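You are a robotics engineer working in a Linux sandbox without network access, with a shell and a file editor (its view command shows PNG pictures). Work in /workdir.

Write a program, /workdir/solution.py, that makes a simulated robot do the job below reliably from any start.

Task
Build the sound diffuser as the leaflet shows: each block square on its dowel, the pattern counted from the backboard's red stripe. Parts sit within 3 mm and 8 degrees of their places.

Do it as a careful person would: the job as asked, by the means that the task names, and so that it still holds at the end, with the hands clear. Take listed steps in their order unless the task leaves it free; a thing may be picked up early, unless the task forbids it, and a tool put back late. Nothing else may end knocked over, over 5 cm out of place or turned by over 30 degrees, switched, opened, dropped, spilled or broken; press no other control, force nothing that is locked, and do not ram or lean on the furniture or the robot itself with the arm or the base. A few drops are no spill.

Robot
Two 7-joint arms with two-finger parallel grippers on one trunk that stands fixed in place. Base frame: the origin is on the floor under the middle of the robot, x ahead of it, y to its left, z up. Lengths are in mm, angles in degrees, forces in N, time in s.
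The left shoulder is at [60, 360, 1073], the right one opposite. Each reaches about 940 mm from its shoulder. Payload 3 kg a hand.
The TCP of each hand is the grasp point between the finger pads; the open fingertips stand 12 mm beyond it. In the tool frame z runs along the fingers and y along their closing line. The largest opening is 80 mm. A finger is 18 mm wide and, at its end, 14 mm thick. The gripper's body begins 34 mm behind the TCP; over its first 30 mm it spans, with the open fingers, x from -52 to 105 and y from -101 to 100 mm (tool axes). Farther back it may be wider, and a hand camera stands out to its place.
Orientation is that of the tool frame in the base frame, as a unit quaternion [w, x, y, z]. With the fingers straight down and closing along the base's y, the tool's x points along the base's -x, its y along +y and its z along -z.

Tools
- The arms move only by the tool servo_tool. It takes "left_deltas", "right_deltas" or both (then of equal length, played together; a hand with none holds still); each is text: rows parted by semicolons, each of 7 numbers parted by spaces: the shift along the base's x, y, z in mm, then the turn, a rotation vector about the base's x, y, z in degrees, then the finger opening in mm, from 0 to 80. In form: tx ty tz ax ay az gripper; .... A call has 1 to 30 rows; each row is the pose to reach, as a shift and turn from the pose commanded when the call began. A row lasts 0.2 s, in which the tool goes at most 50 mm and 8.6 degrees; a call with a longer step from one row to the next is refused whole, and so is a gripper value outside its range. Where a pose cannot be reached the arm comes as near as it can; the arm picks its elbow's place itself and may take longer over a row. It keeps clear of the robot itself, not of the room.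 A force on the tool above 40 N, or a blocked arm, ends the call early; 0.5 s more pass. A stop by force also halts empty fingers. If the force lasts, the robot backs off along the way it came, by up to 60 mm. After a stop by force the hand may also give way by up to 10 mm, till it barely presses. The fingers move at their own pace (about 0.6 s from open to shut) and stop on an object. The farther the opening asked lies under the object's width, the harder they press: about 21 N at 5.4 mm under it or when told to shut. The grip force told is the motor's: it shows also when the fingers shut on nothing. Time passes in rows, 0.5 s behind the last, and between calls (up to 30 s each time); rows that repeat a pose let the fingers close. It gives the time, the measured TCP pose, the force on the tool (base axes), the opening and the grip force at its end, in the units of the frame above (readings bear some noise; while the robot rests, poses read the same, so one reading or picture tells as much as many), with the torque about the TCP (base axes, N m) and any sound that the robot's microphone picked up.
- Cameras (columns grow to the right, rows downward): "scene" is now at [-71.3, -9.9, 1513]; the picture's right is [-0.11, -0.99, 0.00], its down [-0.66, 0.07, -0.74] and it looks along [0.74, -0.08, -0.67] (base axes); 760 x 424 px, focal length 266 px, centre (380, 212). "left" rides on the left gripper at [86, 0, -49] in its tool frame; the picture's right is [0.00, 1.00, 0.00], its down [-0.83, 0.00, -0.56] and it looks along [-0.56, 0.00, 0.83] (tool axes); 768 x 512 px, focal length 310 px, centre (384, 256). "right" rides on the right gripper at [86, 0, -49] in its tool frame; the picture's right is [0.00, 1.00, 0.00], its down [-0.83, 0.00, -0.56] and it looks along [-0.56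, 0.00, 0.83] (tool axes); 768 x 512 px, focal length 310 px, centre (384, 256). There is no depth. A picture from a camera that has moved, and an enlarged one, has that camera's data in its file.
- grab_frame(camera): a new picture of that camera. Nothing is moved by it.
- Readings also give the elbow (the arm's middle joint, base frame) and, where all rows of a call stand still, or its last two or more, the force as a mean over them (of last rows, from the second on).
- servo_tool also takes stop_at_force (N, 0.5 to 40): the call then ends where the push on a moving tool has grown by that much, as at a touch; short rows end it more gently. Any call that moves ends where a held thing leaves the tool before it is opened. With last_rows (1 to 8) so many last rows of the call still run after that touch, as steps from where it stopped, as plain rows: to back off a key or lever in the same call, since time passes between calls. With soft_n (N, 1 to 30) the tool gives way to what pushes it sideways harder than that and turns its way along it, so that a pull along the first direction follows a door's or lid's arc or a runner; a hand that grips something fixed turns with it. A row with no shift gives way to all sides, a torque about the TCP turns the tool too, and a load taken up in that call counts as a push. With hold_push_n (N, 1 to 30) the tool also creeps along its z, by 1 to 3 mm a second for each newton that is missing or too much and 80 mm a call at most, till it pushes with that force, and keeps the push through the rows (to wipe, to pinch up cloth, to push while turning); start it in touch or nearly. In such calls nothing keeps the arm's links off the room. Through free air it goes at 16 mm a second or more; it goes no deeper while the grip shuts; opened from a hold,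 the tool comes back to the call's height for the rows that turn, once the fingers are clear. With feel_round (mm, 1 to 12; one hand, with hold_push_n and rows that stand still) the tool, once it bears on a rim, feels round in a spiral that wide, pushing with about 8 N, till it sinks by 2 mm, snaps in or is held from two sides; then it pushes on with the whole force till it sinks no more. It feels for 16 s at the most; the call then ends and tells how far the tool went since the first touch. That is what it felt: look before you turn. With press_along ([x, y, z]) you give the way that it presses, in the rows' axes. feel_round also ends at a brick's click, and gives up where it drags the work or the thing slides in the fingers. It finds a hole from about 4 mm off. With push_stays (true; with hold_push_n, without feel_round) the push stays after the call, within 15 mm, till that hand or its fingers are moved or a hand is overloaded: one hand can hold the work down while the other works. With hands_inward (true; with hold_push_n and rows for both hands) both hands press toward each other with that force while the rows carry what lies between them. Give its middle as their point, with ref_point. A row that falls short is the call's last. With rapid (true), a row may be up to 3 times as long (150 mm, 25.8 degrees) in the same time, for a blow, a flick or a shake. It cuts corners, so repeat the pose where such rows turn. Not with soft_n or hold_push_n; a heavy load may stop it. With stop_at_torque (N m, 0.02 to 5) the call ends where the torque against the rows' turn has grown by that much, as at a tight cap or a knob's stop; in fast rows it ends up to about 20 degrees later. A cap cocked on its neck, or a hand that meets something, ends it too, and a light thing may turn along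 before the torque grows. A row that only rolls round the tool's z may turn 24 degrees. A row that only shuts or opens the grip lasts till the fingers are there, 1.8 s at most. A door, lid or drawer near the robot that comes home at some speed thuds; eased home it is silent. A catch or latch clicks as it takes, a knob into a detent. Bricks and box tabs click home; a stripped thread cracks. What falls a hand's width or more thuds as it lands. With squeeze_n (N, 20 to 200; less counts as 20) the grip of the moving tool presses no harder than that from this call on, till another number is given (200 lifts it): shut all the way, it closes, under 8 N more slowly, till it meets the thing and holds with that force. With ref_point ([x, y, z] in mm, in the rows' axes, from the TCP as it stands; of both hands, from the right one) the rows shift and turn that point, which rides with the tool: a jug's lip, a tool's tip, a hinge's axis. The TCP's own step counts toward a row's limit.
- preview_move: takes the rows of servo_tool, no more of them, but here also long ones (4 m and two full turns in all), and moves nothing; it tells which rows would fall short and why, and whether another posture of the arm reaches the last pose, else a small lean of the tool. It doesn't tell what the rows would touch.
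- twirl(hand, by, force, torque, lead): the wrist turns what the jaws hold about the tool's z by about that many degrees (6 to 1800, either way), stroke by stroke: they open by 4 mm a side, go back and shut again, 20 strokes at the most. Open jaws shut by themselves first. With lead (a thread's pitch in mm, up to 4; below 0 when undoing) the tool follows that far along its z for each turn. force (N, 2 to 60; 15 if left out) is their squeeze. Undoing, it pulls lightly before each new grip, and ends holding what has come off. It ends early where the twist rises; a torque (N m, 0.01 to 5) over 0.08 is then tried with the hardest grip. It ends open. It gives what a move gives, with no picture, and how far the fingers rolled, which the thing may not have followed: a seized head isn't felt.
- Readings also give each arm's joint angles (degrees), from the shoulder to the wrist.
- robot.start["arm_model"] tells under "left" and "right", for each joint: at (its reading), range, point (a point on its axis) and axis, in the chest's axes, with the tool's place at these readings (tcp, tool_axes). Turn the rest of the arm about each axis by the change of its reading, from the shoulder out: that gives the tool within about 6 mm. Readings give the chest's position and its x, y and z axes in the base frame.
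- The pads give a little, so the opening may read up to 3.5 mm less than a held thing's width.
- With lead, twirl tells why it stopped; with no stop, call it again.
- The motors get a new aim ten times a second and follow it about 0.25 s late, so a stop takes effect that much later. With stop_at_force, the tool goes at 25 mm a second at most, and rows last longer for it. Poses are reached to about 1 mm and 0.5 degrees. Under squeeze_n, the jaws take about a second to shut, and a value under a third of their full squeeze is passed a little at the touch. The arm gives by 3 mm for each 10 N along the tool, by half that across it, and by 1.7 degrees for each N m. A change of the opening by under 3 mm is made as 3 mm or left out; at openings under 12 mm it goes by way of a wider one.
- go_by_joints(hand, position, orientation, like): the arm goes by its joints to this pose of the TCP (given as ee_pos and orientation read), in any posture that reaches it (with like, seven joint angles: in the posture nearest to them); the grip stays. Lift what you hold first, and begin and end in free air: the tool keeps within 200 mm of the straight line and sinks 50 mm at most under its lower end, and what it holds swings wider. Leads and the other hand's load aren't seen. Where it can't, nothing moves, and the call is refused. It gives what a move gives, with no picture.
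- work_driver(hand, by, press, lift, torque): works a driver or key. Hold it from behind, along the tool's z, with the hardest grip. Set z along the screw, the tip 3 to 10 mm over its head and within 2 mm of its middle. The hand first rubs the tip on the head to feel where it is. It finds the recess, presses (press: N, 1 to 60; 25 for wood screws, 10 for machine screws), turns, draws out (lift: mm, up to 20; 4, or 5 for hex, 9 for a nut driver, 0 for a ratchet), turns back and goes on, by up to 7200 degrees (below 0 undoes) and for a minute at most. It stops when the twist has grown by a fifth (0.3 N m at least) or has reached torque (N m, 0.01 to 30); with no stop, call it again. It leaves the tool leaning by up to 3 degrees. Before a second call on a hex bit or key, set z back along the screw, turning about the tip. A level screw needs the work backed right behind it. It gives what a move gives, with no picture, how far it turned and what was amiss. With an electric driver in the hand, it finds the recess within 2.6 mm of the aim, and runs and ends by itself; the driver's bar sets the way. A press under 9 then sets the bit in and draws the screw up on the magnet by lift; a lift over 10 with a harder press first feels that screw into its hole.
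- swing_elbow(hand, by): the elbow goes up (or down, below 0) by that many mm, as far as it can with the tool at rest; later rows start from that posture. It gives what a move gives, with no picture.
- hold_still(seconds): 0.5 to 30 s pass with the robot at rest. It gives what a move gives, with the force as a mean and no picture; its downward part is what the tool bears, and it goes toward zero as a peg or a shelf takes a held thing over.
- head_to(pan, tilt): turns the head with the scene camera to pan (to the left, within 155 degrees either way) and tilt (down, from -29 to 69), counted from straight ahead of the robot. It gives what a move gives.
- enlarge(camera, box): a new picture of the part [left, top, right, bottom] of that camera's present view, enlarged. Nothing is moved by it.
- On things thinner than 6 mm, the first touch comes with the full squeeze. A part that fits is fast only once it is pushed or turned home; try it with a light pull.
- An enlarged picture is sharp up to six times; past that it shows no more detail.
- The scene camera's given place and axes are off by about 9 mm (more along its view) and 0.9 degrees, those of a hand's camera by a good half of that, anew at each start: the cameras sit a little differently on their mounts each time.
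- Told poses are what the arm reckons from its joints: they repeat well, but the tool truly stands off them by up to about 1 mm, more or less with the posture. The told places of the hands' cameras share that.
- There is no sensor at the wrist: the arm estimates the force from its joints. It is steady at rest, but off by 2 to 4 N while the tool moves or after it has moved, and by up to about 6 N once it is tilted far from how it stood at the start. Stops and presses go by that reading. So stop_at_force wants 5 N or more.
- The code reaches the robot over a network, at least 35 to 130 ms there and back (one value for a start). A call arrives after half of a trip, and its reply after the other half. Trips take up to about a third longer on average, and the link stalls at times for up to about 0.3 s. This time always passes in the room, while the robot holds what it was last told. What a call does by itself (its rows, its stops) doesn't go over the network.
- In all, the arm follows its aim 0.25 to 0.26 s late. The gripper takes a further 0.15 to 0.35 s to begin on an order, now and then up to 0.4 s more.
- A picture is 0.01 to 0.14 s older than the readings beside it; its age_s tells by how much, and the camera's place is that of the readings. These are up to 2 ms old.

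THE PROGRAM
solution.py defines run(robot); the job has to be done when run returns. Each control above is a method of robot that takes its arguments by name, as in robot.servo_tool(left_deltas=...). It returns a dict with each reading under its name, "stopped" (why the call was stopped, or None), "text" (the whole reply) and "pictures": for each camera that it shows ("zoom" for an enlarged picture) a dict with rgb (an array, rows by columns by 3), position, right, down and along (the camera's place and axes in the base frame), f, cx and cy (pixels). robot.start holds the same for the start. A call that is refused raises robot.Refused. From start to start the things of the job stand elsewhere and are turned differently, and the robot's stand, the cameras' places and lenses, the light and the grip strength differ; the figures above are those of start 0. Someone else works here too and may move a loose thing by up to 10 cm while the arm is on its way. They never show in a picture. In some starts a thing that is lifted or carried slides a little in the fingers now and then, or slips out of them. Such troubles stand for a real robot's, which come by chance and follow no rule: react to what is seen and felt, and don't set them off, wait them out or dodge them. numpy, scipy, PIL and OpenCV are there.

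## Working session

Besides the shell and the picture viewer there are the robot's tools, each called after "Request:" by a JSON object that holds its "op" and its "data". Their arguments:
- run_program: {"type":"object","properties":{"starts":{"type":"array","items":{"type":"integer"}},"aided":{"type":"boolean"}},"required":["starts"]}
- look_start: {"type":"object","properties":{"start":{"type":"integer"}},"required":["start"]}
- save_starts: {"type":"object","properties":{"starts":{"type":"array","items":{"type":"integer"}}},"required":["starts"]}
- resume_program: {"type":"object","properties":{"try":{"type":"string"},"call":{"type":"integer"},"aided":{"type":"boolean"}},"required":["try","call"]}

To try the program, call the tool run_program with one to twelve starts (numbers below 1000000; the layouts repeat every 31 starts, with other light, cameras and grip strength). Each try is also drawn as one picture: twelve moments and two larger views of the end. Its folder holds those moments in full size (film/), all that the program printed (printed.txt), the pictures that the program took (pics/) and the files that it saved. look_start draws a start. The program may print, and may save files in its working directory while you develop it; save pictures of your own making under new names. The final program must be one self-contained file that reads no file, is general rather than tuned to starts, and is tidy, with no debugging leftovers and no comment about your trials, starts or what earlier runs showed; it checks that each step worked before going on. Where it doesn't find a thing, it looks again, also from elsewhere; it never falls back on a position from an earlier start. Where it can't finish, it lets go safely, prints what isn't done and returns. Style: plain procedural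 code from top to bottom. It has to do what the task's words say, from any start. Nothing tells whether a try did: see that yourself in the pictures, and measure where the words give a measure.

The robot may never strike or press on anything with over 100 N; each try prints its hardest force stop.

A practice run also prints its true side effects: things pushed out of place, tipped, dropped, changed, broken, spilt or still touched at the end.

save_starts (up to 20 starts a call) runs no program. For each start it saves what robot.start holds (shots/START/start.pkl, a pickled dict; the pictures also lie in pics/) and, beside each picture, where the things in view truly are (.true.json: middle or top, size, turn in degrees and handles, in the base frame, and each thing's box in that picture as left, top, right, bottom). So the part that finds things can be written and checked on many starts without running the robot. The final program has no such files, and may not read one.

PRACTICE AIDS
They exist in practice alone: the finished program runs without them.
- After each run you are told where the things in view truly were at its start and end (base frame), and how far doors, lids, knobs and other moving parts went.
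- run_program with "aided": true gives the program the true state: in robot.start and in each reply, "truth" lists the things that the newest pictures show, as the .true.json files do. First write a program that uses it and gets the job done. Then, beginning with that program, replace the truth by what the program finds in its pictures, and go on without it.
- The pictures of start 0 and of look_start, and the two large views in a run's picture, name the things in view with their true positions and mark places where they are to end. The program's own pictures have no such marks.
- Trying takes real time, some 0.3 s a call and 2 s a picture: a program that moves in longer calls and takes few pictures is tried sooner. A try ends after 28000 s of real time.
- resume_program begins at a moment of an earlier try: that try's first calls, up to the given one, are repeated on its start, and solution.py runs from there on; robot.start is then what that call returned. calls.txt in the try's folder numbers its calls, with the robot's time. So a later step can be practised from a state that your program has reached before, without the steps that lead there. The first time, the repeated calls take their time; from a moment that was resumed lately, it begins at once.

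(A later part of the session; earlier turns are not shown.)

```bash
cd /workdir && cat src/p5*.py src/p6*.py
```

```text
# ---------------------------------------------------------------- finding the board and calibrating the cameras on it

def placed_blocks():
    return [block for block in state["blocks"] if block["dowel"]]


def loose_blocks(besides=None):
    return [block for block in state["blocks"] if not block["dowel"] and block is not besides]


def other_blocks(block):
    return [other for other in state["blocks"] if other is not block]


def block_box(block):
    return block["frame"], half_size(block["colour"])


def board_shape():
    """The board with the blocks that are on it."""
    return BOARD_SHAPE + [(block["seat"], half_size(block["colour"]), block["colour"]) for block in placed_blocks()]


def free_dowels():
    return [dowel for dowel in DOWELS if all(block["dowel"] != dowel for block in placed_blocks())]


def set_board(f):
    state["board"] = f
    for block in placed_blocks():
        block["frame"] = f @ block["seat"]


def spot_board(views):
    """The board's rough frame, found by its red stripe, or None."""
    level = state["table"] + BOARD_THICK
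    seeds = np.vstack([onto_level(view, np.argwhere(view["label"] == RED)[:, ::-1], level) for view in views])
    seeds = np.unique((seeds[(seeds[:, 0] > 300) & (seeds[:, 0] < 1100) & (np.abs(seeds[:, 1]) < 700)] / 12).round(), axis=0) * 12
    if not len(seeds):
        return None
    seeds[:, 2] = level
    frames = (frame(seeds[:, None], UP * np.arange(0, 360, 5)[:, None]) @ frame((0, 98, 0))).reshape(-1, 4, 4)
    marks = [((x, -98, 0), RED) for x in range(-90, 91, 12)] + [(DOWELS[dowel] + (10, 10, 0), TAN) for dowel in free_dowels()]
    marks += [(place[:3, 3] + UP * half[2], colour) for place, half, colour in board_shape()[2:]]
    points, colours = apply(frames, [point for point, _ in marks]), [colour for _, colour in marks]
    seen = np.mean([look_up(view["label"], pixels(view, points)[0]) == colours for view in views], 0)
    votes = np.sqrt(seen).mean(1)
    best = search(partial(match, views, board_shape(), count=8), frames[votes.argmax()], (10, 10, 4, 0, 0, 4), (8, 8, 7, 6, 5, 4, 3))
    return best if (seen[votes.argmax()] > 0).mean() > 0.6 else None


def fit_board(views, start, spread, screens):
    """The board's frame fitted to the views, and the share of its edges that agree."""
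    return fit(views, start, board_shape(), spread, (4, 3, 2, 1.5), screens, [DOWELS[dowel] for dowel in free_dowels()])


def calibrate(views, board):
    """Find how the cameras truly sit on their mounts from several views of the board. Gives the board's frame,
    or None if the views don't agree."""
    found = []
    for view in views:
        rough = search(partial(match, [view], BOARD_SHAPE, count=10), board, (12, 12, 8, 0, 0, 1.5), (8, 8, 7, 6, 5, 4, 3, 2), tries=200)
        fine, share = fit([view], rough, BOARD_SHAPE, (5, 5, 8, 1, 1, 1), (4, 3, 2), dowels=DOWELS.values())
        if share > 0.35:
            found.append(find_edges(view, fine, BOARD_SHAPE, 2, [], DOWELS.values())[0])
    cameras = ["scene", *SIDE]
    if any(sum(part[0]["camera"] == hand for part in found) < 3 for hand in SIDE):
        return None
    mount_spread = np.array([[6, 6, 9, 0.7, 0.7, 0.7]] + 2 * [[4, 4, 5, 0.4, 0.4, 0.4]])
    arm_spread = np.array([0.4, 0.4, 0.4, 0.03, 0.03, 0.03])

    def unpack(values):
        mounts = values[4:22].reshape(3, 6) * mount_spread
        state["mount"].update(zip(cameras, frame(mounts[:, :3], mounts[:, 3:])))
        return nudged(board, [*values[:3], 0, 0, values[3]])

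    def errors(values):
        seen = nudged(unpack(values), values[22:].reshape(-1, 6) * arm_spread)
        off = np.concatenate([edge_errors(f, [part]) for f, part in zip(seen, found)])
        return np.concatenate([np.arcsinh(2 * off) / 2, values[4:]])

    values = least_squares(errors, np.zeros(22 + 6 * len(found)), max_nfev=40, x_scale="jac").x
    board = unpack(values)
    return board if np.abs(values[22:]).max() < 6 else None


# ---------------------------------------------------------------- finding the blocks

def separation(frames, half, other, other_half):
    """The widest gap between boxes and another box along any separating axis; below 0 where they overlap."""
    local = inverse(other) @ frames
    turn, shift = local[..., :3, :3], local[..., :3, 3]
    size = np.abs(turn)
    gap = np.maximum((np.abs(shift) - size @ half - other_half).max(-1),
                     (np.abs(np.einsum("...i,...ij->...j", shift, turn)) - other_half @ size - half).max(-1))
    for i, j in itertools.product(range(3), repeat=2):
        a, b, c, d = (i + 1) % 3, (i + 2) % 3, (j + 1) % 3, (j + 2) % 3
        room = (np.abs(shift[..., b] * turn[..., a, j] - shift[..., a] * turn[..., b, j])
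                - other_half[a] * size[..., b, j] - other_half[b] * size[..., a, j]
                - half[c] * size[..., i, d] - half[d] * size[..., i, c])
        length = np.hypot(turn[..., a, j], turn[..., b, j])
        gap = np.where(length > 0.05, np.maximum(gap, room / np.maximum(length, 0.05)), gap)
    return gap


def likely_middles(views):
    """For each colour, the points over the table that could lie inside a block: no view sees bare table near them."""
    middle = state["board"][:3, 3]
    grid = np.stack(np.meshgrid(np.arange(440, 1080, 8.0), middle[1] + np.arange(-760, 760, 8.0),
                                state["table"] + np.arange(16, 170, 8.0)), -1).reshape(-1, 3)
    vetoes, votes = np.zeros(len(grid)), np.zeros((len(grid), HIDDEN + 1))
    for view in views:
        bare = cv2.medianBlur(np.uint8(np.isin(view["label"], (PLAIN, GREEN))), 5)
        spots, depth = pixels(view, grid)
        label = look_up(view["label"], spots)
        room = look_up(cv2.distanceTransform(1 - bare, cv2.DIST_L2, 3), spots) * depth / view["f"]
        vetoes += (room < 8) & (label != HIDDEN)
        votes[np.arange(len(grid)), label] += 1
        keep = vetoes < 2
        grid, vetoes, votes = grid[keep], vetoes[keep], votes[keep]
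    shown = votes[:, :HIDDEN].sum(1)
    return {colour: grid[(votes[:, colour] >= 2 + vetoes) & (votes[:, colour] >= 0.3 * shown)] for colour in STEPS}


def uncovered(views, blocks):
    """The views with these blocks blanked out."""
    views = [dict(view, label=view["label"].copy()) for view in views]
    for view, block in itertools.product(views, blocks):
        paint_box(view["label"], view, *block_box(block), HIDDEN)
    return views


def showing(views, f):
    """The views in which the place of the frame lies, or nearly so."""
    kept = []
    for view in views:
        spot, depth = pixels(view, f[:3, 3])
        if depth > 30 and (np.abs(spot - np.array(view["label"].shape[::-1]) / 2) < np.array(view["label"].shape[::-1]) / 2 + 10).all():
            kept.append(view)
    return kept


def trial_frames(middles, count, random):
    """Blocks at these middles: some standing, some lying, some askew."""
    tips = random.choice([0.0, 90.0, -1.0], count, p=[0.5, 0.35, 0.15])
    askew = tips < 0
    tips[askew] = random.uniform(10, 90, askew.sum())
    places = middles[random.integers(len(middles), size=count)] + random.uniform(-4, 4, (count, 3))
    return (frame(places, random.uniform(0, 360, (count, 1)) * UP) @ frame(turn=tips[:, None] * (1, 0, 0))
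            @ frame(turn=(askew * random.uniform(0, 90, count))[:, None] * UP))


def levelled(f):
    """The frame set exactly level if it nearly is, and whether it is."""
    axis = f[:3, np.abs(f[2, :3]).argmax()]
    tip = np.degrees(np.cross(axis * np.sign(axis[2]), UP))
    is_level = np.linalg.norm(tip) < 3.5
    return nudged(f, (0, 0, 0, *(tip * is_level))), is_level


def refined(views, f, colour, others):
    """The block's frame fitted to the edges that the other blocks leave in sight."""
    views, screens = showing(views, f), [block_box(block) for block in others]
    if not views:
        return f
    f, is_level = levelled(fit(views, f, block_shape(colour), (6, 6, 6, 10, 10, 10), (4, 3, 2), screens)[0])
    tip = 0.01 if is_level else 5
    return fit(views, f, block_shape(colour), (4, 4, 4, tip, tip, 5), (2, 1.5), screens)[0]


def colour_share(views, f, colour, others):
    """How much of what the views show of a block here has its colour."""
    screens, points = [block_box(block) for block in others], apply(f, LATTICE * (half_size(colour) - 4))
    own, shown = 2, 3
    for view in showing(views, f):
        labels = look_up(view["label"], pixels(view, points)[0])[~screened(camera_frame(view)[:3, 3], points, screens, 1)]
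        own += (labels == colour).sum()
        shown += (labels != HIDDEN).sum()
    return own / shown


def evidence(views, f, colour, others):
    """How surely the views show this block here, from 0 to 1: its edges are the picture's, its inside has its colour."""
    screens = [block_box(block) for block in others]
    agree, sought = 0, 8
    for view in showing(views, f):
        found, count = find_edges(view, f, block_shape(colour), 6, screens)
        scale = view["f"] / pixels(view, f[:3, 3])[1]
        agree += (np.abs(edge_errors(f, [found])) < max(1.2 * scale, 1.2)).sum()
        sought += count
    return agree / sought * colour_share(views, f, colour, others)


def best_block_near(views, middles, colour, others, random):
    """The block of this colour that best fits the views round these points, and the evidence for it."""
    frames = trial_frames(middles, 700, random)
    score = partial(match, showing(views, frames[0]), block_shape(colour))
    scores = score(frames, 5, count=2)
    kinds = np.digitize(np.abs(frames[:, 2, 2]), (0.01, 0.99))
    starts = [frames[np.where(kinds == kind, scores, -9).argmax()] for kind in range(3)]
    trials = np.array([search(score, f, (4, 4, 4, 6, 6, 10), (5, 4, 3, 3), tries=80) for f in starts])
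    scores = score(trials, 2.5)
    fits = [refined(views, f, colour, others) for f in trials[scores > scores.max() - 0.12]]
    return max(((evidence(views, f, colour, others), f) for f in fits), key=lambda pair: pair[0])


def is_supported(f, half, blocks):
    """Whether a block here would rest on the table, on something flat or on another block."""
    lowest = apply(f, CORNERS * half)[:, 2].min() - state["table"]
    gaps = [separation(f, half, *block_box(block)) for block in blocks]
    return lowest > -6 and min(gaps, default=9) > -4 and (lowest < 38 or min(gaps, default=9) < 4)


def find_blocks(views, known):
    """The known blocks together with those others that the views show, up to four of each colour."""
    blocks, random = list(known), np.random.default_rng(0)
    middles = likely_middles(views)
    for (effort, enough), colour in itertools.product(((4000, 0.7), (12000, 0.6), (30000, 0.5)), STEPS[::-1]):
        half, places = half_size(colour), middles[colour]
        missing = 4 - sum(block["colour"] == colour for block in blocks)
        for f, size in map(block_box, blocks):
            places = places[(np.abs(apply(inverse(f), places)) > size + 8).any(1)]
        if not missing or not len(places):
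            continue
        frames = trial_frames(places, min(effort, 10 * len(places)), random)
        lowest = apply(frames, CORNERS * half)[..., 2].min(1) - state["table"]
        scores = match(uncovered(views, blocks), block_shape(colour), frames, 6, count=2) - 0.15 * (np.abs(lowest - 10) > 18)
        finds = []
        while len(frames) and len(finds) < missing + 6 and sum(score > enough + 0.1 for score, _ in finds) < missing:
            middle = frames[scores.argmax(), :3, 3]
            around = np.vstack([middle, places[np.linalg.norm(places - middle, axis=1) < 18]])
            finds.append(best_block_near(views, around, colour, blocks, random))
            keep = np.linalg.norm(frames[:, :3, 3] - middle, axis=1) > 25
            keep &= (np.abs(apply(inverse(finds[-1][1]), frames[:, :3, 3])) > half + 8).any(1)
            frames, scores = frames[keep], scores[keep]
        for score, f in sorted(finds, key=lambda pair: -pair[0]):
            if missing and score > enough and is_supported(f, half, blocks):
                blocks.append({"colour": colour, "frame": f, "sure": 0.0, "dowel": None})
                missing -= 1
    for block in blocks[len(known):]:
        block["frame"] = refined(views, block["frame"], block["colour"], [b for b in blocks if b is not block])
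    return blocks


def find_hole(views, block):
    """Turn the block's frame so that its z points away from the hole, as far as the views show its ends."""
    f, verdict = block["frame"], 0.0
    screens = [block_box(other) for other in other_blocks(block)]
    ring = apply(frame(turn=UP * np.arange(0, 360, 30)[:, None]), [(11, 0, 0)])[:, 0]
    for view, end in itertools.product(views, (1, -1)):
        eye, middle = camera_frame(view)[:3, 3], UP * end * HEIGHT[block["colour"]] / 2
        sight = apply(inverse(f), [eye])[0] - middle
        points = apply(f, middle + np.vstack([ring, 2.5 * LATTICE[1::3]]))
        spots, depth = pixels(view, points)
        detail = end * sight[2] / np.linalg.norm(sight) * view["f"] / depth.mean()
        if detail > 0.25 and not (screened(eye, points, screens, 2) | (look_up(view["label"], spots) == HIDDEN)).any():
            shade = look_up(view["tone"], spots)[:, 2]
            darker = np.median(shade[:len(ring)]) - shade[len(ring):].min()
            verdict += end * min(detail, 1.5) * np.clip((0.25 - darker) / 0.15, -2, 1)
    block["sure"] = block["sure"] + verdict
    if block["sure"] + 0.1 * f[2, 2] < 0:
        block["frame"], block["sure"] = f @ frame(turn=(180, 0, 0)), -block["sure"]


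def seat(dowel, colour):
    """The frame of a block on its dowel, within the board's frame."""
    return frame(DOWELS[dowel] + UP * HEIGHT[colour] / 2)


def is_square_on(f, dowel, colour):
    """Whether a block at this frame sits squarely on the dowel."""
    off = inverse(state["board"] @ seat(dowel, colour)) @ f
    turn = (heading_of(off[:3, 0]) + 45) % 90 - 45
    return np.hypot(*off[:2, 3]) < 3.5 and abs(off[2, 3]) < 7 and abs(off[2, 2]) > 0.997 and abs(turn) < 4.5


def count_as_placed(block, dowel):
    within = seat(dowel, block["colour"])
    block.update(dowel=dowel, seat=within, frame=state["board"] @ within)


def check_seat(views, block):
    """Count a placed block as loose again if the views show it raised, turned or gone."""
    f, colour, others = block["frame"], block["colour"], other_blocks(block)
    seated = evidence(views, f, colour, others)
    changes = [(0, 0, up, 0, 0, turn) for up, turn in ((0, 0), (DOWEL_HEIGHT, 0), (0, 20), (0, -20), (0, 45))]
    fits = [refined(views, start, colour, others) for start in nudged(f, changes[:1] if seated > 0.6 else changes)]
    score, best = max(((evidence(views, g, colour, others), g) for g in fits), key=lambda pair: pair[0])
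    is_elsewhere = score > max(seated + 0.15, 0.5) and not is_square_on(best, block["dowel"], colour)
    if is_elsewhere or colour_share(views, f, colour, others) < 0.25:
        block.update(dowel=None, frame=best)


def flat_spots(views):
    """Points on the table, each with its distance from the nearest rim of any flat thing and from the table's edge."""
    xs, ys = np.arange(420, 1000, 4.0), state["board"][1, 3] + np.arange(-700, 700, 4.0)
    grid = np.stack(np.meshgrid(xs, ys, [state["table"] + 4]), -1)[:, :, 0]
    shown, rims, pale = np.zeros((3, len(ys), len(xs)))
    kernel = np.ones((3, 3), np.uint8)
    for view in uncovered(views, state["blocks"]):
        spots = pixels(view, grid)[0]
        label, tone = look_up(view["label"], spots), cv2.medianBlur(look_up(view["tone"], spots), 3)
        clear = cv2.erode(np.uint8(label != HIDDEN), kernel, iterations=2)
        if (label == PLAIN).any():
            shown += clear
            rims += clear * (cv2.morphologyEx(tone, cv2.MORPH_GRADIENT, kernel) @ (2.0, 2.0, 1.0) > 0.3)
            pale += clear * (label == PLAIN) * (tone[..., 2] > np.percentile(tone[label == PLAIN, 2], 80) - 0.5)
    _, patches, sizes, _ = cv2.connectedComponentsWithStats(np.uint8((pale > 0.7 * shown) & (shown > 1)))
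    bare = np.argwhere((patches > 0) & (sizes[patches, cv2.CC_STAT_AREA] > 600))[:, ::-1]
    taken = [(block["frame"][:2, 3] - grid[0, 0, :2]) / 4 for block in state["blocks"]]
    top = np.zeros(shown.shape, np.uint8)
    cv2.fillConvexPoly(top, cv2.convexHull(np.vstack([bare, *taken]).astype(np.int32)), 1)
    top[[0, -1]] = 0
    room, inland = (4 * cv2.distanceTransform(area, cv2.DIST_L2, 3) for area in (top * np.uint8(rims <= 0.35 * shown), top))
    return grid[::4, ::4].reshape(-1, 3), room[::4, ::4].ravel(), inland[::4, ::4].ravel()


def held_score(view, colour, frames, reach):
    """For a block close to the camera at each of the frames: how many more of its edges lie on the picture's edges
    than not, less a penalty for foreign colours inside it."""
    which, _, _, normal, spots, depth = outline(view, frames, half_size(colour), 10)
    across = normal[:, None] * (reach * view["f"] / depth)[..., None]
    near, far = ((look_up(view["tone"], spots - k * across) - look_up(view["tone"], spots + k * across)) for k in (1, 2.5))
    contrast, beyond = (np.sqrt(step ** 2 @ np.float32([2, 2, 1])) for step in (near, far - near))
    sharp = np.clip((contrast - 0.5 * beyond) / 0.12, 0, 1)
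    shown = look_up(view["label"], spots) != HIDDEN
    worth = np.minimum(np.linalg.norm(spots[:, -1] - spots[:, 0], axis=1) / 120, 1)
    foreign = np.isin(view["label"], (PLAIN, GREEN, RED) + ((BLUE,) if colour != BLUE else (TAN, ORANGE)))
    inside = pixels(view, apply(frames, LATTICE * (half_size(colour) - 2)))[0]
    penalty = 0.15 * look_up(foreign & (view["tone"][..., 2] > 3.3), inside).sum(1)
    return np.bincount(which, (shown * (sharp - 0.4)).mean(1) * worth, len(frames)) - penalty


def fit_held(view, colour, expected):
    """The frame of a block between the fingers, where it may have slid or sit askew, and the share of its edges that agree.
    The camera looks between the fingers, so they hide nothing of it."""
    view = dict(view, own=[], label=view["plain_label"])
    tool, shape, random = view["tool"], [(np.eye(4), half_size(colour), ANY)], np.random.default_rng(0)
    fits, bonus = [], []
    for twist, doubt in ((0.7, 0.0), (7.0, 0.5)):
        spread = np.array((4, 1, 4, twist, 4, twist))
        changes = random.normal(size=(8000, 6)) * spread * (1, 0.3, 1.3, 0.6, 2, 0.6) * random.choice((0.5, 1, 2), (8000, 1))
        trials = tool @ frame(changes[:, :3], changes[:, 3:]) @ inverse(tool) @ expected
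        starts = [expected, *trials[np.argsort(-held_score(view, colour, trials, 1.5))[:8]]]
        fits += [fit([view], start, shape, spread, (2.5, 1.5, 1), axes=tool) for start in starts]
        bonus += [0.2 - doubt] + 8 * [-doubt]
        best = fits[(held_score(view, colour, np.array([f for f, _ in fits]), 0.8) + bonus).argmax()]
        if best[1] > 0.8:
            break
    return best

# ---------------------------------------------------------------- reading the leaflet
# The leaflet's frame lies in the middle of its lower edge, with x to the reader's right and y up the sheet.
# The panel "from above" shows the board at a smaller scale.

SHEET = box((-211, 0, -3), (211, 302, 0))
PANEL = frame((127, 63.5, 0)) @ np.diag([0.47, 0.47, 1, 1])
# The printed colours as the logarithm of their share of the paper's red, green and blue.
INKS = {BROWN: (-1.13, -1.36, -1.44), TAN: (-0.29, -0.45, -0.78), BLUE: (-1.33, -1.07, -0.8), ORANGE: (-0.3, -0.93, -1.46)}


def rectangle(half_x, half_y, count):
    """Points round a rectangle, and the outward direction at each."""
    outward = np.repeat([[1.0, 0, 0], [0, 1, 0], [-1, 0, 0], [0, -1, 0]], count, 0)
    along = np.cross(UP, outward) * np.tile(np.linspace(-0.9, 0.9, count), 4)[:, None]
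    return (outward + along) * (half_x, half_y, 0), outward


def leaflet_match(views, frames, reach):
    """How well the leaflet at each of the frames explains the pictures, up to about 1: the paper is paler than
    what lies round it and than the panel, whose stripe is red."""
    sheet, outward = rectangle(*SHEET[1][:2], 6)
    rim = apply(SHEET[0], sheet)
    panel, away = rectangle(100, 110, 4)
    rims, to_paper = np.vstack([rim, apply(PANEL, panel)]), reach * np.vstack([-outward, away])
    stripe = apply(PANEL, [(x, -98, 0) for x in range(-75, 76, 30)])
    gain, weight = np.zeros((2, len(frames)))
    for view in views:
        paper, other, red = (pixels(view, apply(frames, points))[0] for points in (rims + to_paper, rims - to_paper, stripe))
        shown = (look_up(view["label"], paper) != HIDDEN) & (look_up(view["label"], other) != HIDDEN)
        step = np.log((look_up(view["sharp"], paper)[..., 2] + 4) / (look_up(view["sharp"], other)[..., 2] + 4))
        gain += (shown * np.clip(step / 0.4, -1, 1)).sum(1) + (look_up(view["label"], red) == RED).sum(1)
        weight += shown.sum(1) + (look_up(view["label"], red) != HIDDEN).sum(1)
    return gain / (weight + 10)


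def spot_leaflet(views):
    """The frame of the leaflet that leans back on the table, and how well it matches."""
    middle = state["board"][:3, 3]
    places = [(x, middle[1] + y, state["table"] + 2) for x in range(850, 1200, 10) for y in range(-400, 400, 10)]
    frames = (frame(np.array(places)[:, None], UP * np.arange(-120, -59, 4)[:, None]) @ frame(turn=(60, 0, 0))).reshape(-1, 4, 4)
    rough = frames[leaflet_match(views[:1], frames, 9).argmax()]
    best = search(partial(leaflet_match, views), rough, (8, 8, 4, 0.5, 2, 2), (9, 8, 7, 6, 5, 4, 3, 2.5, 2), tries=400)
    return best, leaflet_match(views, best[None], 4)[0]


def read_pattern(views, leaflet):
    """The colour that the leaflet shows on each dowel, or None if the views leave any doubt."""
    cells = apply(leaflet @ PANEL, np.array(list(DOWELS.values()))[:, None] + 9 * LATTICE[1::3])
    margin = apply(leaflet @ PANEL, rectangle(114, 122, 6)[0])
    votes = np.zeros((len(DOWELS), len(STEPS)))
    for view in views:
        spots, around = pixels(view, cells)[0], pixels(view, margin)[0]
        around = around[look_up(view["label"], around) != HIDDEN]
        if len(around) >= 6:
            paper = np.percentile(look_up(view["sharp"], around), 70, axis=0)
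            ink = np.log((np.median(look_up(view["sharp"], spots), 1) + 4) / (paper + 4))
            unlike = ((ink[:, None] - np.array([INKS[colour] for colour in STEPS])) @ OPPONENT.T) ** 2 @ (1, 1, 0.3)
            votes[np.arange(len(DOWELS)), unlike.argmin(1)] += (look_up(view["label"], spots) != HIDDEN).all(1)
    colours = np.array(STEPS)[votes.argmax(1)]
    if (votes.max(1) > 0.6 * votes.sum(1)).all() and all((colours == colour).sum() == 4 for colour in STEPS):
        return dict(zip(DOWELS, colours.tolist()))
    return None
```

```bash
cd /workdir && cat src/p7*.py
```

```text
# ---------------------------------------------------------------- keeping clear of things
# The hand comes and goes from above, so a map of the heights on the table tells what it would touch.

MAP_CORNER, MAP_SIZE = np.array([250.0, -950.0, 0.0]), (1900, 1100)
RELEASE_OPENING = 50.0


def skin(boxes, spacing):
    """Points on the surfaces of boxes."""
    points = []
    for f, half in boxes:
        grid = np.array(list(itertools.product(*[np.linspace(-1, 1, int(2 * h / spacing) + 2) for h in half])))
        points.append(apply(f, grid[np.abs(grid).max(1) == 1] * half))
    return np.vstack(points)


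# The gripper's body, its side box, the camera, the camera's strut and the flange with its lug, in the tool's frame.
HAND = np.vstack([skin([box((-24, -101, -110), (24, 101, -34)), box((-52, -16, -82), (-28, 16, -46)),
                        box((72, -13, -82), (105, 13, -50)), box((28, -10, -104), (76, 10, -82))], 15),
                  skin([box((-40, -40, -260), (40, 40, -108)), box((-36, -90, -150), (36, -40, -110))], 28)])
BOWL = np.array([p / np.linalg.norm(p) for p in LATTICE if p.any() and p[2] <= 0])


def forearm(hand, joints):
    """Points on the underside of the wrist and the forearm."""
    _, points, axes = arm_frames(hand, joints)
    wrist, along, aside = points[:, 5], axes[:, 4], axes[:, 5]
    along = along * np.sign(((points[:, 3] - wrist) * along).sum(1, keepdims=True))
    middles = [wrist + back * along + side * aside for back in (0, 70, 140, 210) for side in (-35, 35)]
    middles.append((wrist + points[:, 6]) / 2)
    return (np.stack(middles, 1)[:, :, None] + 55 * BOWL).reshape(len(joints), -1, 3)


def fixed_boxes():
    """What stays where it is: the board with its dowels and blocks, and the leaflet in level strips."""
    if state["board"] is None:
        return []
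    boxes = [(state["board"] @ BOARD_SHAPE[0][0], BOARD_SHAPE[0][1])]
    boxes += [(state["board"] @ frame(foot), np.array([DOWEL_RADIUS - 1, DOWEL_RADIUS - 1, DOWEL_HEIGHT])) for foot in DOWELS.values()]
    if state["leaflet"] is not None:
        boxes += [(state["leaflet"] @ frame((0, up, -8)), np.array([SHEET[1][0] + 4, 6, 12])) for up in range(0, 310, 10)]
    return boxes + [block_box(block) for block in placed_blocks()]


def height_map(boxes, margin, floor):
    """How high the boxes reach over each square millimetre, each grown sideways by the margin."""
    heights = np.full(MAP_SIZE, floor, np.float32)
    corners = [apply(f, CORNERS * half) for f, half in boxes]
    rim = apply(frame(turn=UP * np.arange(0, 360, 30)[:, None]), [(margin, 0, 0)])[:, 0]
    for points in sorted(corners, key=lambda points: points[:, 2].max()):
        outline_points = ((points - MAP_CORNER)[:, None] + rim).reshape(-1, 3)[:, :2]
        cv2.fillConvexPoly(heights, cv2.convexHull(outline_points.round().astype(np.int32)), max(float(points[:, 2].max()), floor))
    return heights


def headroom(heights, points):
    """For each set of points, how far its worst one lies above the map."""
    return (points[..., 2] - look_up(heights, points - MAP_CORNER)).min(-1)


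def hand_maps(boxes, margin=1.0):
    """The maps for the fingers and for the rest of the hand. Their floors lie above the mats and other flat things."""
    return height_map(boxes, margin, state["table"] + 4), height_map(boxes, margin + 6, state["table"] + 13)


def hand_room(maps, tools, opening, arm=None):
    """How far the hand at each of the frames stays above everything."""
    room = np.minimum(headroom(maps[0], apply(tools, skin(finger_boxes(opening), 8))), headroom(maps[1], apply(tools, HAND)) - 2)
    return room if arm is None else np.minimum(room, headroom(maps[1], arm) - 5)


# ---------------------------------------------------------------- choosing grips and moves
# A grip is the tool's frame within the block's. It works alike from each of the block's four sides.

SIDES = frame(turn=UP * np.arange(0, 360, 90)[:, None])
EXTRA_MOVE, IN_THE_WAY = 30.0, 45.0
FULL_STRETCH = 713.0


def make_grips(colour):
    """The grips for a block, what each costs, and which are plain ones."""
    top, grips, costs, plain = HEIGHT[colour] / 2, [], [], []
    for lean, out in itertools.product(np.arange(-180, 180, 7.5), (0, 7, 13)):
        levels = [(top - 7, 2), (top - 14, 0)] if abs(lean) < 120 else [(7 - top, 2)]
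        for level, cost in levels + [(0, 0)] * bool(55 < abs(lean) < 125):
            grip = tool_frame((-out * np.sign(lean), 0, level), 0, lean)
            touches = (np.abs(apply(grip, HAND)) < half_size(colour) + 4).all(1).any()
            if not touches and (out == 0 or 20 < abs(lean) < 160):
                grips.append(grip), costs.append(cost + out / 2), plain.append(out == 0 and lean % 15 == 0)
    return np.array(grips), np.array(costs), np.array(plain)


def reach_costs(hand, tools):
    """What it costs to hold the tool at these frames and to lift it from there (inf if out of reach), and the joint angles."""
    shoulder = state["chest"] + state["arms"][hand]["point"][1]
    costs, joints = np.full(len(tools), np.inf), np.zeros((len(tools), 7))
    near = np.linalg.norm(tools[:, :3, 3] - 207 * tools[:, :3, 2] - shoulder, axis=1) < FULL_STRETCH + 88
    if near.any():
        joints[near], reached = solve_arm(hand, tools[near])
        wrist = arm_frames(hand, joints[near])[1][:, 5] - shoulder
        stretch = np.maximum(np.linalg.norm(wrist, axis=1), np.linalg.norm(wrist + 100 * UP, axis=1))
        lean = np.degrees(np.arccos(-tools[near, 2, 2].clip(-1, 1)))
        cost = np.maximum(stretch - 685, 0) ** 2 / 50 + (lean / 16) ** 2 + np.maximum(lean - 45, 0) ** 2 / 12
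        costs[near] = np.where(reached & (stretch < FULL_STRETCH), cost + np.abs(joints[near, 6] + 45) / 120, np.inf)
    return costs, joints


def tool_costs(hand, tools, opening, fixed, loose):
    """What it costs to work with the tool at each of the frames: inf where it cannot, more where loose blocks are in the way."""
    costs = np.full(len(tools), np.inf)
    able = np.flatnonzero((tools[:, 2, 2] < -0.38) & (np.abs(tools[:, 2, 1]) < 0.73))
    able = able[hand_room(fixed, tools[able], opening) > 1] if len(able) else able
    costs[able], joints = reach_costs(hand, tools[able])
    able, joints = able[np.isfinite(costs[able])], joints[np.isfinite(costs[able])]
    if len(able):
        arm = forearm(hand, joints)
        room, spare = (hand_room(maps, tools[able], opening, arm) for maps in (fixed, loose))
        costs[able] += np.where(room > 1, np.maximum(10 - np.minimum(room, spare.clip(0)), 0) / 3, np.inf)
        costs[able] += (spare < 1) * (IN_THE_WAY + np.minimum(-spare, 60) / 6) + 10 * np.abs(tools[able, 2, 1])
    return costs


def grip_costs(poses, grips, wanted, opening, maps):
    """For blocks at the poses: the cost of each wanted grip with each hand (pose, hand, grip), and its tool frame."""
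    tools = poses[:, None, None] @ SIDES @ grips[:, None]
    costs = np.full((len(SIDE), *tools.shape[:3]), np.inf)
    for i, hand in enumerate(SIDE):
        costs[i][:, wanted] = tool_costs(hand, tools[:, wanted].reshape(-1, 4, 4), opening, *maps).reshape(len(poses), -1, 4)
    costs = costs.swapaxes(0, 1)
    return costs.min(-1), np.take_along_axis(tools[:, None], costs.argmin(-1)[..., None, None, None], 3)[:, :, :, 0]


def surroundings(block=None):
    """The maps of what is fixed and of the loose blocks besides this one."""
    return hand_maps(fixed_boxes()), hand_maps([block_box(other) for other in loose_blocks(block)], 2.5)


def free_spots(block, radius, keep_out=()):
    """Flat places with so much room round them, the better ones first and well apart."""
    spots, room, inland = state["spots"]
    taken = height_map(fixed_boxes() + [block_box(other) for other in loose_blocks(block)] + list(keep_out), radius + 14, 0.0)
    free = (room >= radius - 8) & (look_up(taken, spots - MAP_CORNER) == 0)
    spots, near_edge = spots[free], np.maximum(115 - inland[free], 0) / 50
    crowd = sum(np.exp(-np.linalg.norm(spots - other["frame"][:3, 3], axis=1) / 70) for other in loose_blocks(block))
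    from_middle = np.abs(spots[:, 1] - state["board"][1, 3])
    detour = np.abs(spots[:, 0] - 640) / 150 + np.abs(from_middle - (450 if len(keep_out) else 0)) / 500
    order = np.argsort(crowd + near_edge + detour)
    chosen = []
    for spot in spots[order]:
        if all(np.linalg.norm(spot - other) > 70 for other in chosen):
            chosen.append(spot)
    return chosen


def resting_poses(spot, colour, lying):
    """A block at the spot, standing in several turns and, if asked for, lying in several."""
    poses = frame(spot + UP * HEIGHT[colour] / 2, UP * np.arange(0, 90, 15)[:, None])
    on_side = frame(spot + UP * WIDTH / 2, UP * np.arange(0, 360, 30)[:, None]) @ frame(turn=(90, 0, 0))
    return np.concatenate([poses, on_side]) if lying else poses


def pick_costs(block, grips, maps, skews):
    """The cost of taking the block with each hand and grip, the tool's frames, and by how much they are askew."""
    poses = nudged(block["frame"], [(0, 0, 0, 0, 0, skew) for skew in skews])
    parts = [grip_costs(pose[None], grips, np.ones(len(grips), bool), pick_opening(skew), maps) for pose, skew in zip(poses, skews)]
    costs = np.array([part[0][0] + (15 + abs(skew) / 2) * bool(skew) for part, skew in zip(parts, skews)])
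    best = costs.argmin(0)
    tools = np.take_along_axis(np.array([part[1][0] for part in parts]), best[None, ..., None, None], 0)[0]
    return costs.min(0), tools, np.array(skews)[best]


def pick_opening(skew):
    return 58.0 + 0.6 * abs(skew)


def as_move(block, total, picks, puts, dowel=None):
    """The cheapest of the totals (goal, hand, grip) as a move."""
    goal, hand, grip = np.unravel_index(total.argmin(), total.shape)
    take, skew, put = picks[1][hand, grip], picks[2][hand, grip], puts[goal, hand, grip]
    hold = inverse(nudged(block["frame"], (0, 0, 0, 0, 0, skew))) @ take
    return {"cost": total.min(), "block": block, "hand": list(SIDE)[hand], "take": take, "skew": skew, "grip": hold,
            "put": put, "goal": put @ inverse(hold), "dowel": dowel}


def staged_move(block, onward, maps, keep_out=()):
    """The first of the moves by which the block, set down and taken anew, gets into one of the grips that cost
    onward (hand, grip). With onward None, the move that just sets it down clear of keep_out."""
    colour = block["colour"]
    grips, own, plain = state["grips"][colour]
    picks = pick_costs(block, grips, maps, (0, -12, 12, -24, 24))
    wanted = np.isfinite(picks[0]).any(0) | (False if onward is None else np.isfinite(onward).any(0))
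    everything, moves = tuple(map(np.maximum, *maps)), []
    for lying in (False, True) if np.isfinite(picks[0]).any() else ():
        for spot in free_spots(block, max(HEIGHT[colour] / 2, 31) if lying else 31, keep_out)[:10]:
            poses = resting_poses(spot, colour, lying)
            costs, tools = grip_costs(poses, grips, wanted | (plain & lying), pick_opening(0) + 2, (everything, everything))
            costs = costs + own / 2
            value = 20.0 * (poses[:, 2, 2] < 0.5) if onward is None else (costs + onward).min((1, 2))
            for _ in range(2):
                again = (costs + value[:, None, None]).min(0) + EXTRA_MOVE
                value = np.minimum(value, (costs + again).min((1, 2)))
            moves.append(as_move(block, picks[0] + costs + value[:, None, None] + EXTRA_MOVE, picks, tools))
            if sum(np.isfinite(move["cost"]) for move in moves) >= 3:
                break
        if any(np.isfinite(move["cost"]) for move in moves):
            break
    return min(moves, key=lambda move: move["cost"], default={"cost": np.inf})


def blockers(move):
    """The loose blocks in the way of a move, and the room that the hand needs for it as flat boxes."""
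    tools = np.array([move["take"], move["put"]])
    arm = forearm(move["hand"], solve_arm(move["hand"], tools)[0])
    openings = (pick_opening(move["skew"]), RELEASE_OPENING)
    found = [block for block in loose_blocks(move["block"])
             if min(hand_room(hand_maps([block_box(block)], 2.5), tools[[i]], openings[i], arm[[i]])[0] for i in range(2)) < 1]
    points = np.hstack([apply(tools, HAND), arm]).reshape(-1, 3)
    points = np.unique((points[points[:, 2] < state["table"] + 150] / 20).round() * (20, 20, 0), axis=0)
    return found, [(frame(point + UP), np.full(3, 15.0)) for point in np.vstack([points, tools[:, :3, 3]])]


def clearing(move, depth=3):
    """The move itself if nothing is in its way, or else one that takes a block out of its way."""
    if not np.isfinite(move["cost"]):
        return None
    found, corridor = blockers(move)
    if not found:
        return move
    asides = [staged_move(block, None, surroundings(block), corridor) for block in found if depth]
    return next(filter(None, (clearing(aside, depth - 1) for aside in sorted(asides, key=lambda aside: aside["cost"]))), None)


def next_move(colour):
    """The next move toward filling the free dowels of this colour, the hardest one first, or None."""
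    grips, own, _ = state["grips"][colour]
    free = [dowel for dowel in free_dowels() if state["pattern"][dowel] == colour]
    goals = np.array([state["board"] @ seat(dowel, colour) for dowel in free])
    every = np.ones(len(grips), bool)
    bare = grip_costs(goals, grips, every, RELEASE_OPENING, (hand_maps(fixed_boxes()), hand_maps([])))[0].min((1, 2))
    for i in np.argsort(-bare):
        moves, later = [], []
        for block in loose_blocks() if np.isfinite(bare[i]) else ():
            if block["colour"] == colour:
                maps = surroundings(block)
                puts, tools = grip_costs(goals[[i]], grips, every, RELEASE_OPENING, maps)
                picks = pick_costs(block, grips, maps, (0,))
                unsure = np.inf if block["sure"] < 0.3 and block["frame"][2, 2] < 0.7 else 0.0
                moves.append(as_move(block, picks[0] + puts + own + unsure, picks, tools, free[i]))
                later.append((picks[0].min(), block, puts[0] + own / 2, maps))
        for ease, block, onward, maps in sorted(later, key=lambda option: option[0]):
            if min(move["cost"] for move in moves) > min(ease, 20) + onward.min() + EXTRA_MOVE:
                moves.append(staged_move(block, onward, maps))
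        move = next(filter(None, map(clearing, sorted(moves, key=lambda move: move["cost"]))), None)
        if move:
            return move
    return None


def early_move():
    """A move that fetches a block which the growing pattern would shut in, or None."""
    for block in loose_blocks():
        if not block.get("judged"):
            later = [(state["board"] @ seat(dowel, colour), half_size(colour))
                     for dowel, colour in state["pattern"].items() if colour <= block["colour"]]
            maps = hand_maps(fixed_boxes() + later), hand_maps([])
            if pick_costs(block, state["grips"][block["colour"]][0], maps, (0,))[0].min() > 25:
                move = clearing(staged_move(block, None, surroundings(block), later))
                if move:
                    return move
            block["judged"] = True
    return None
```

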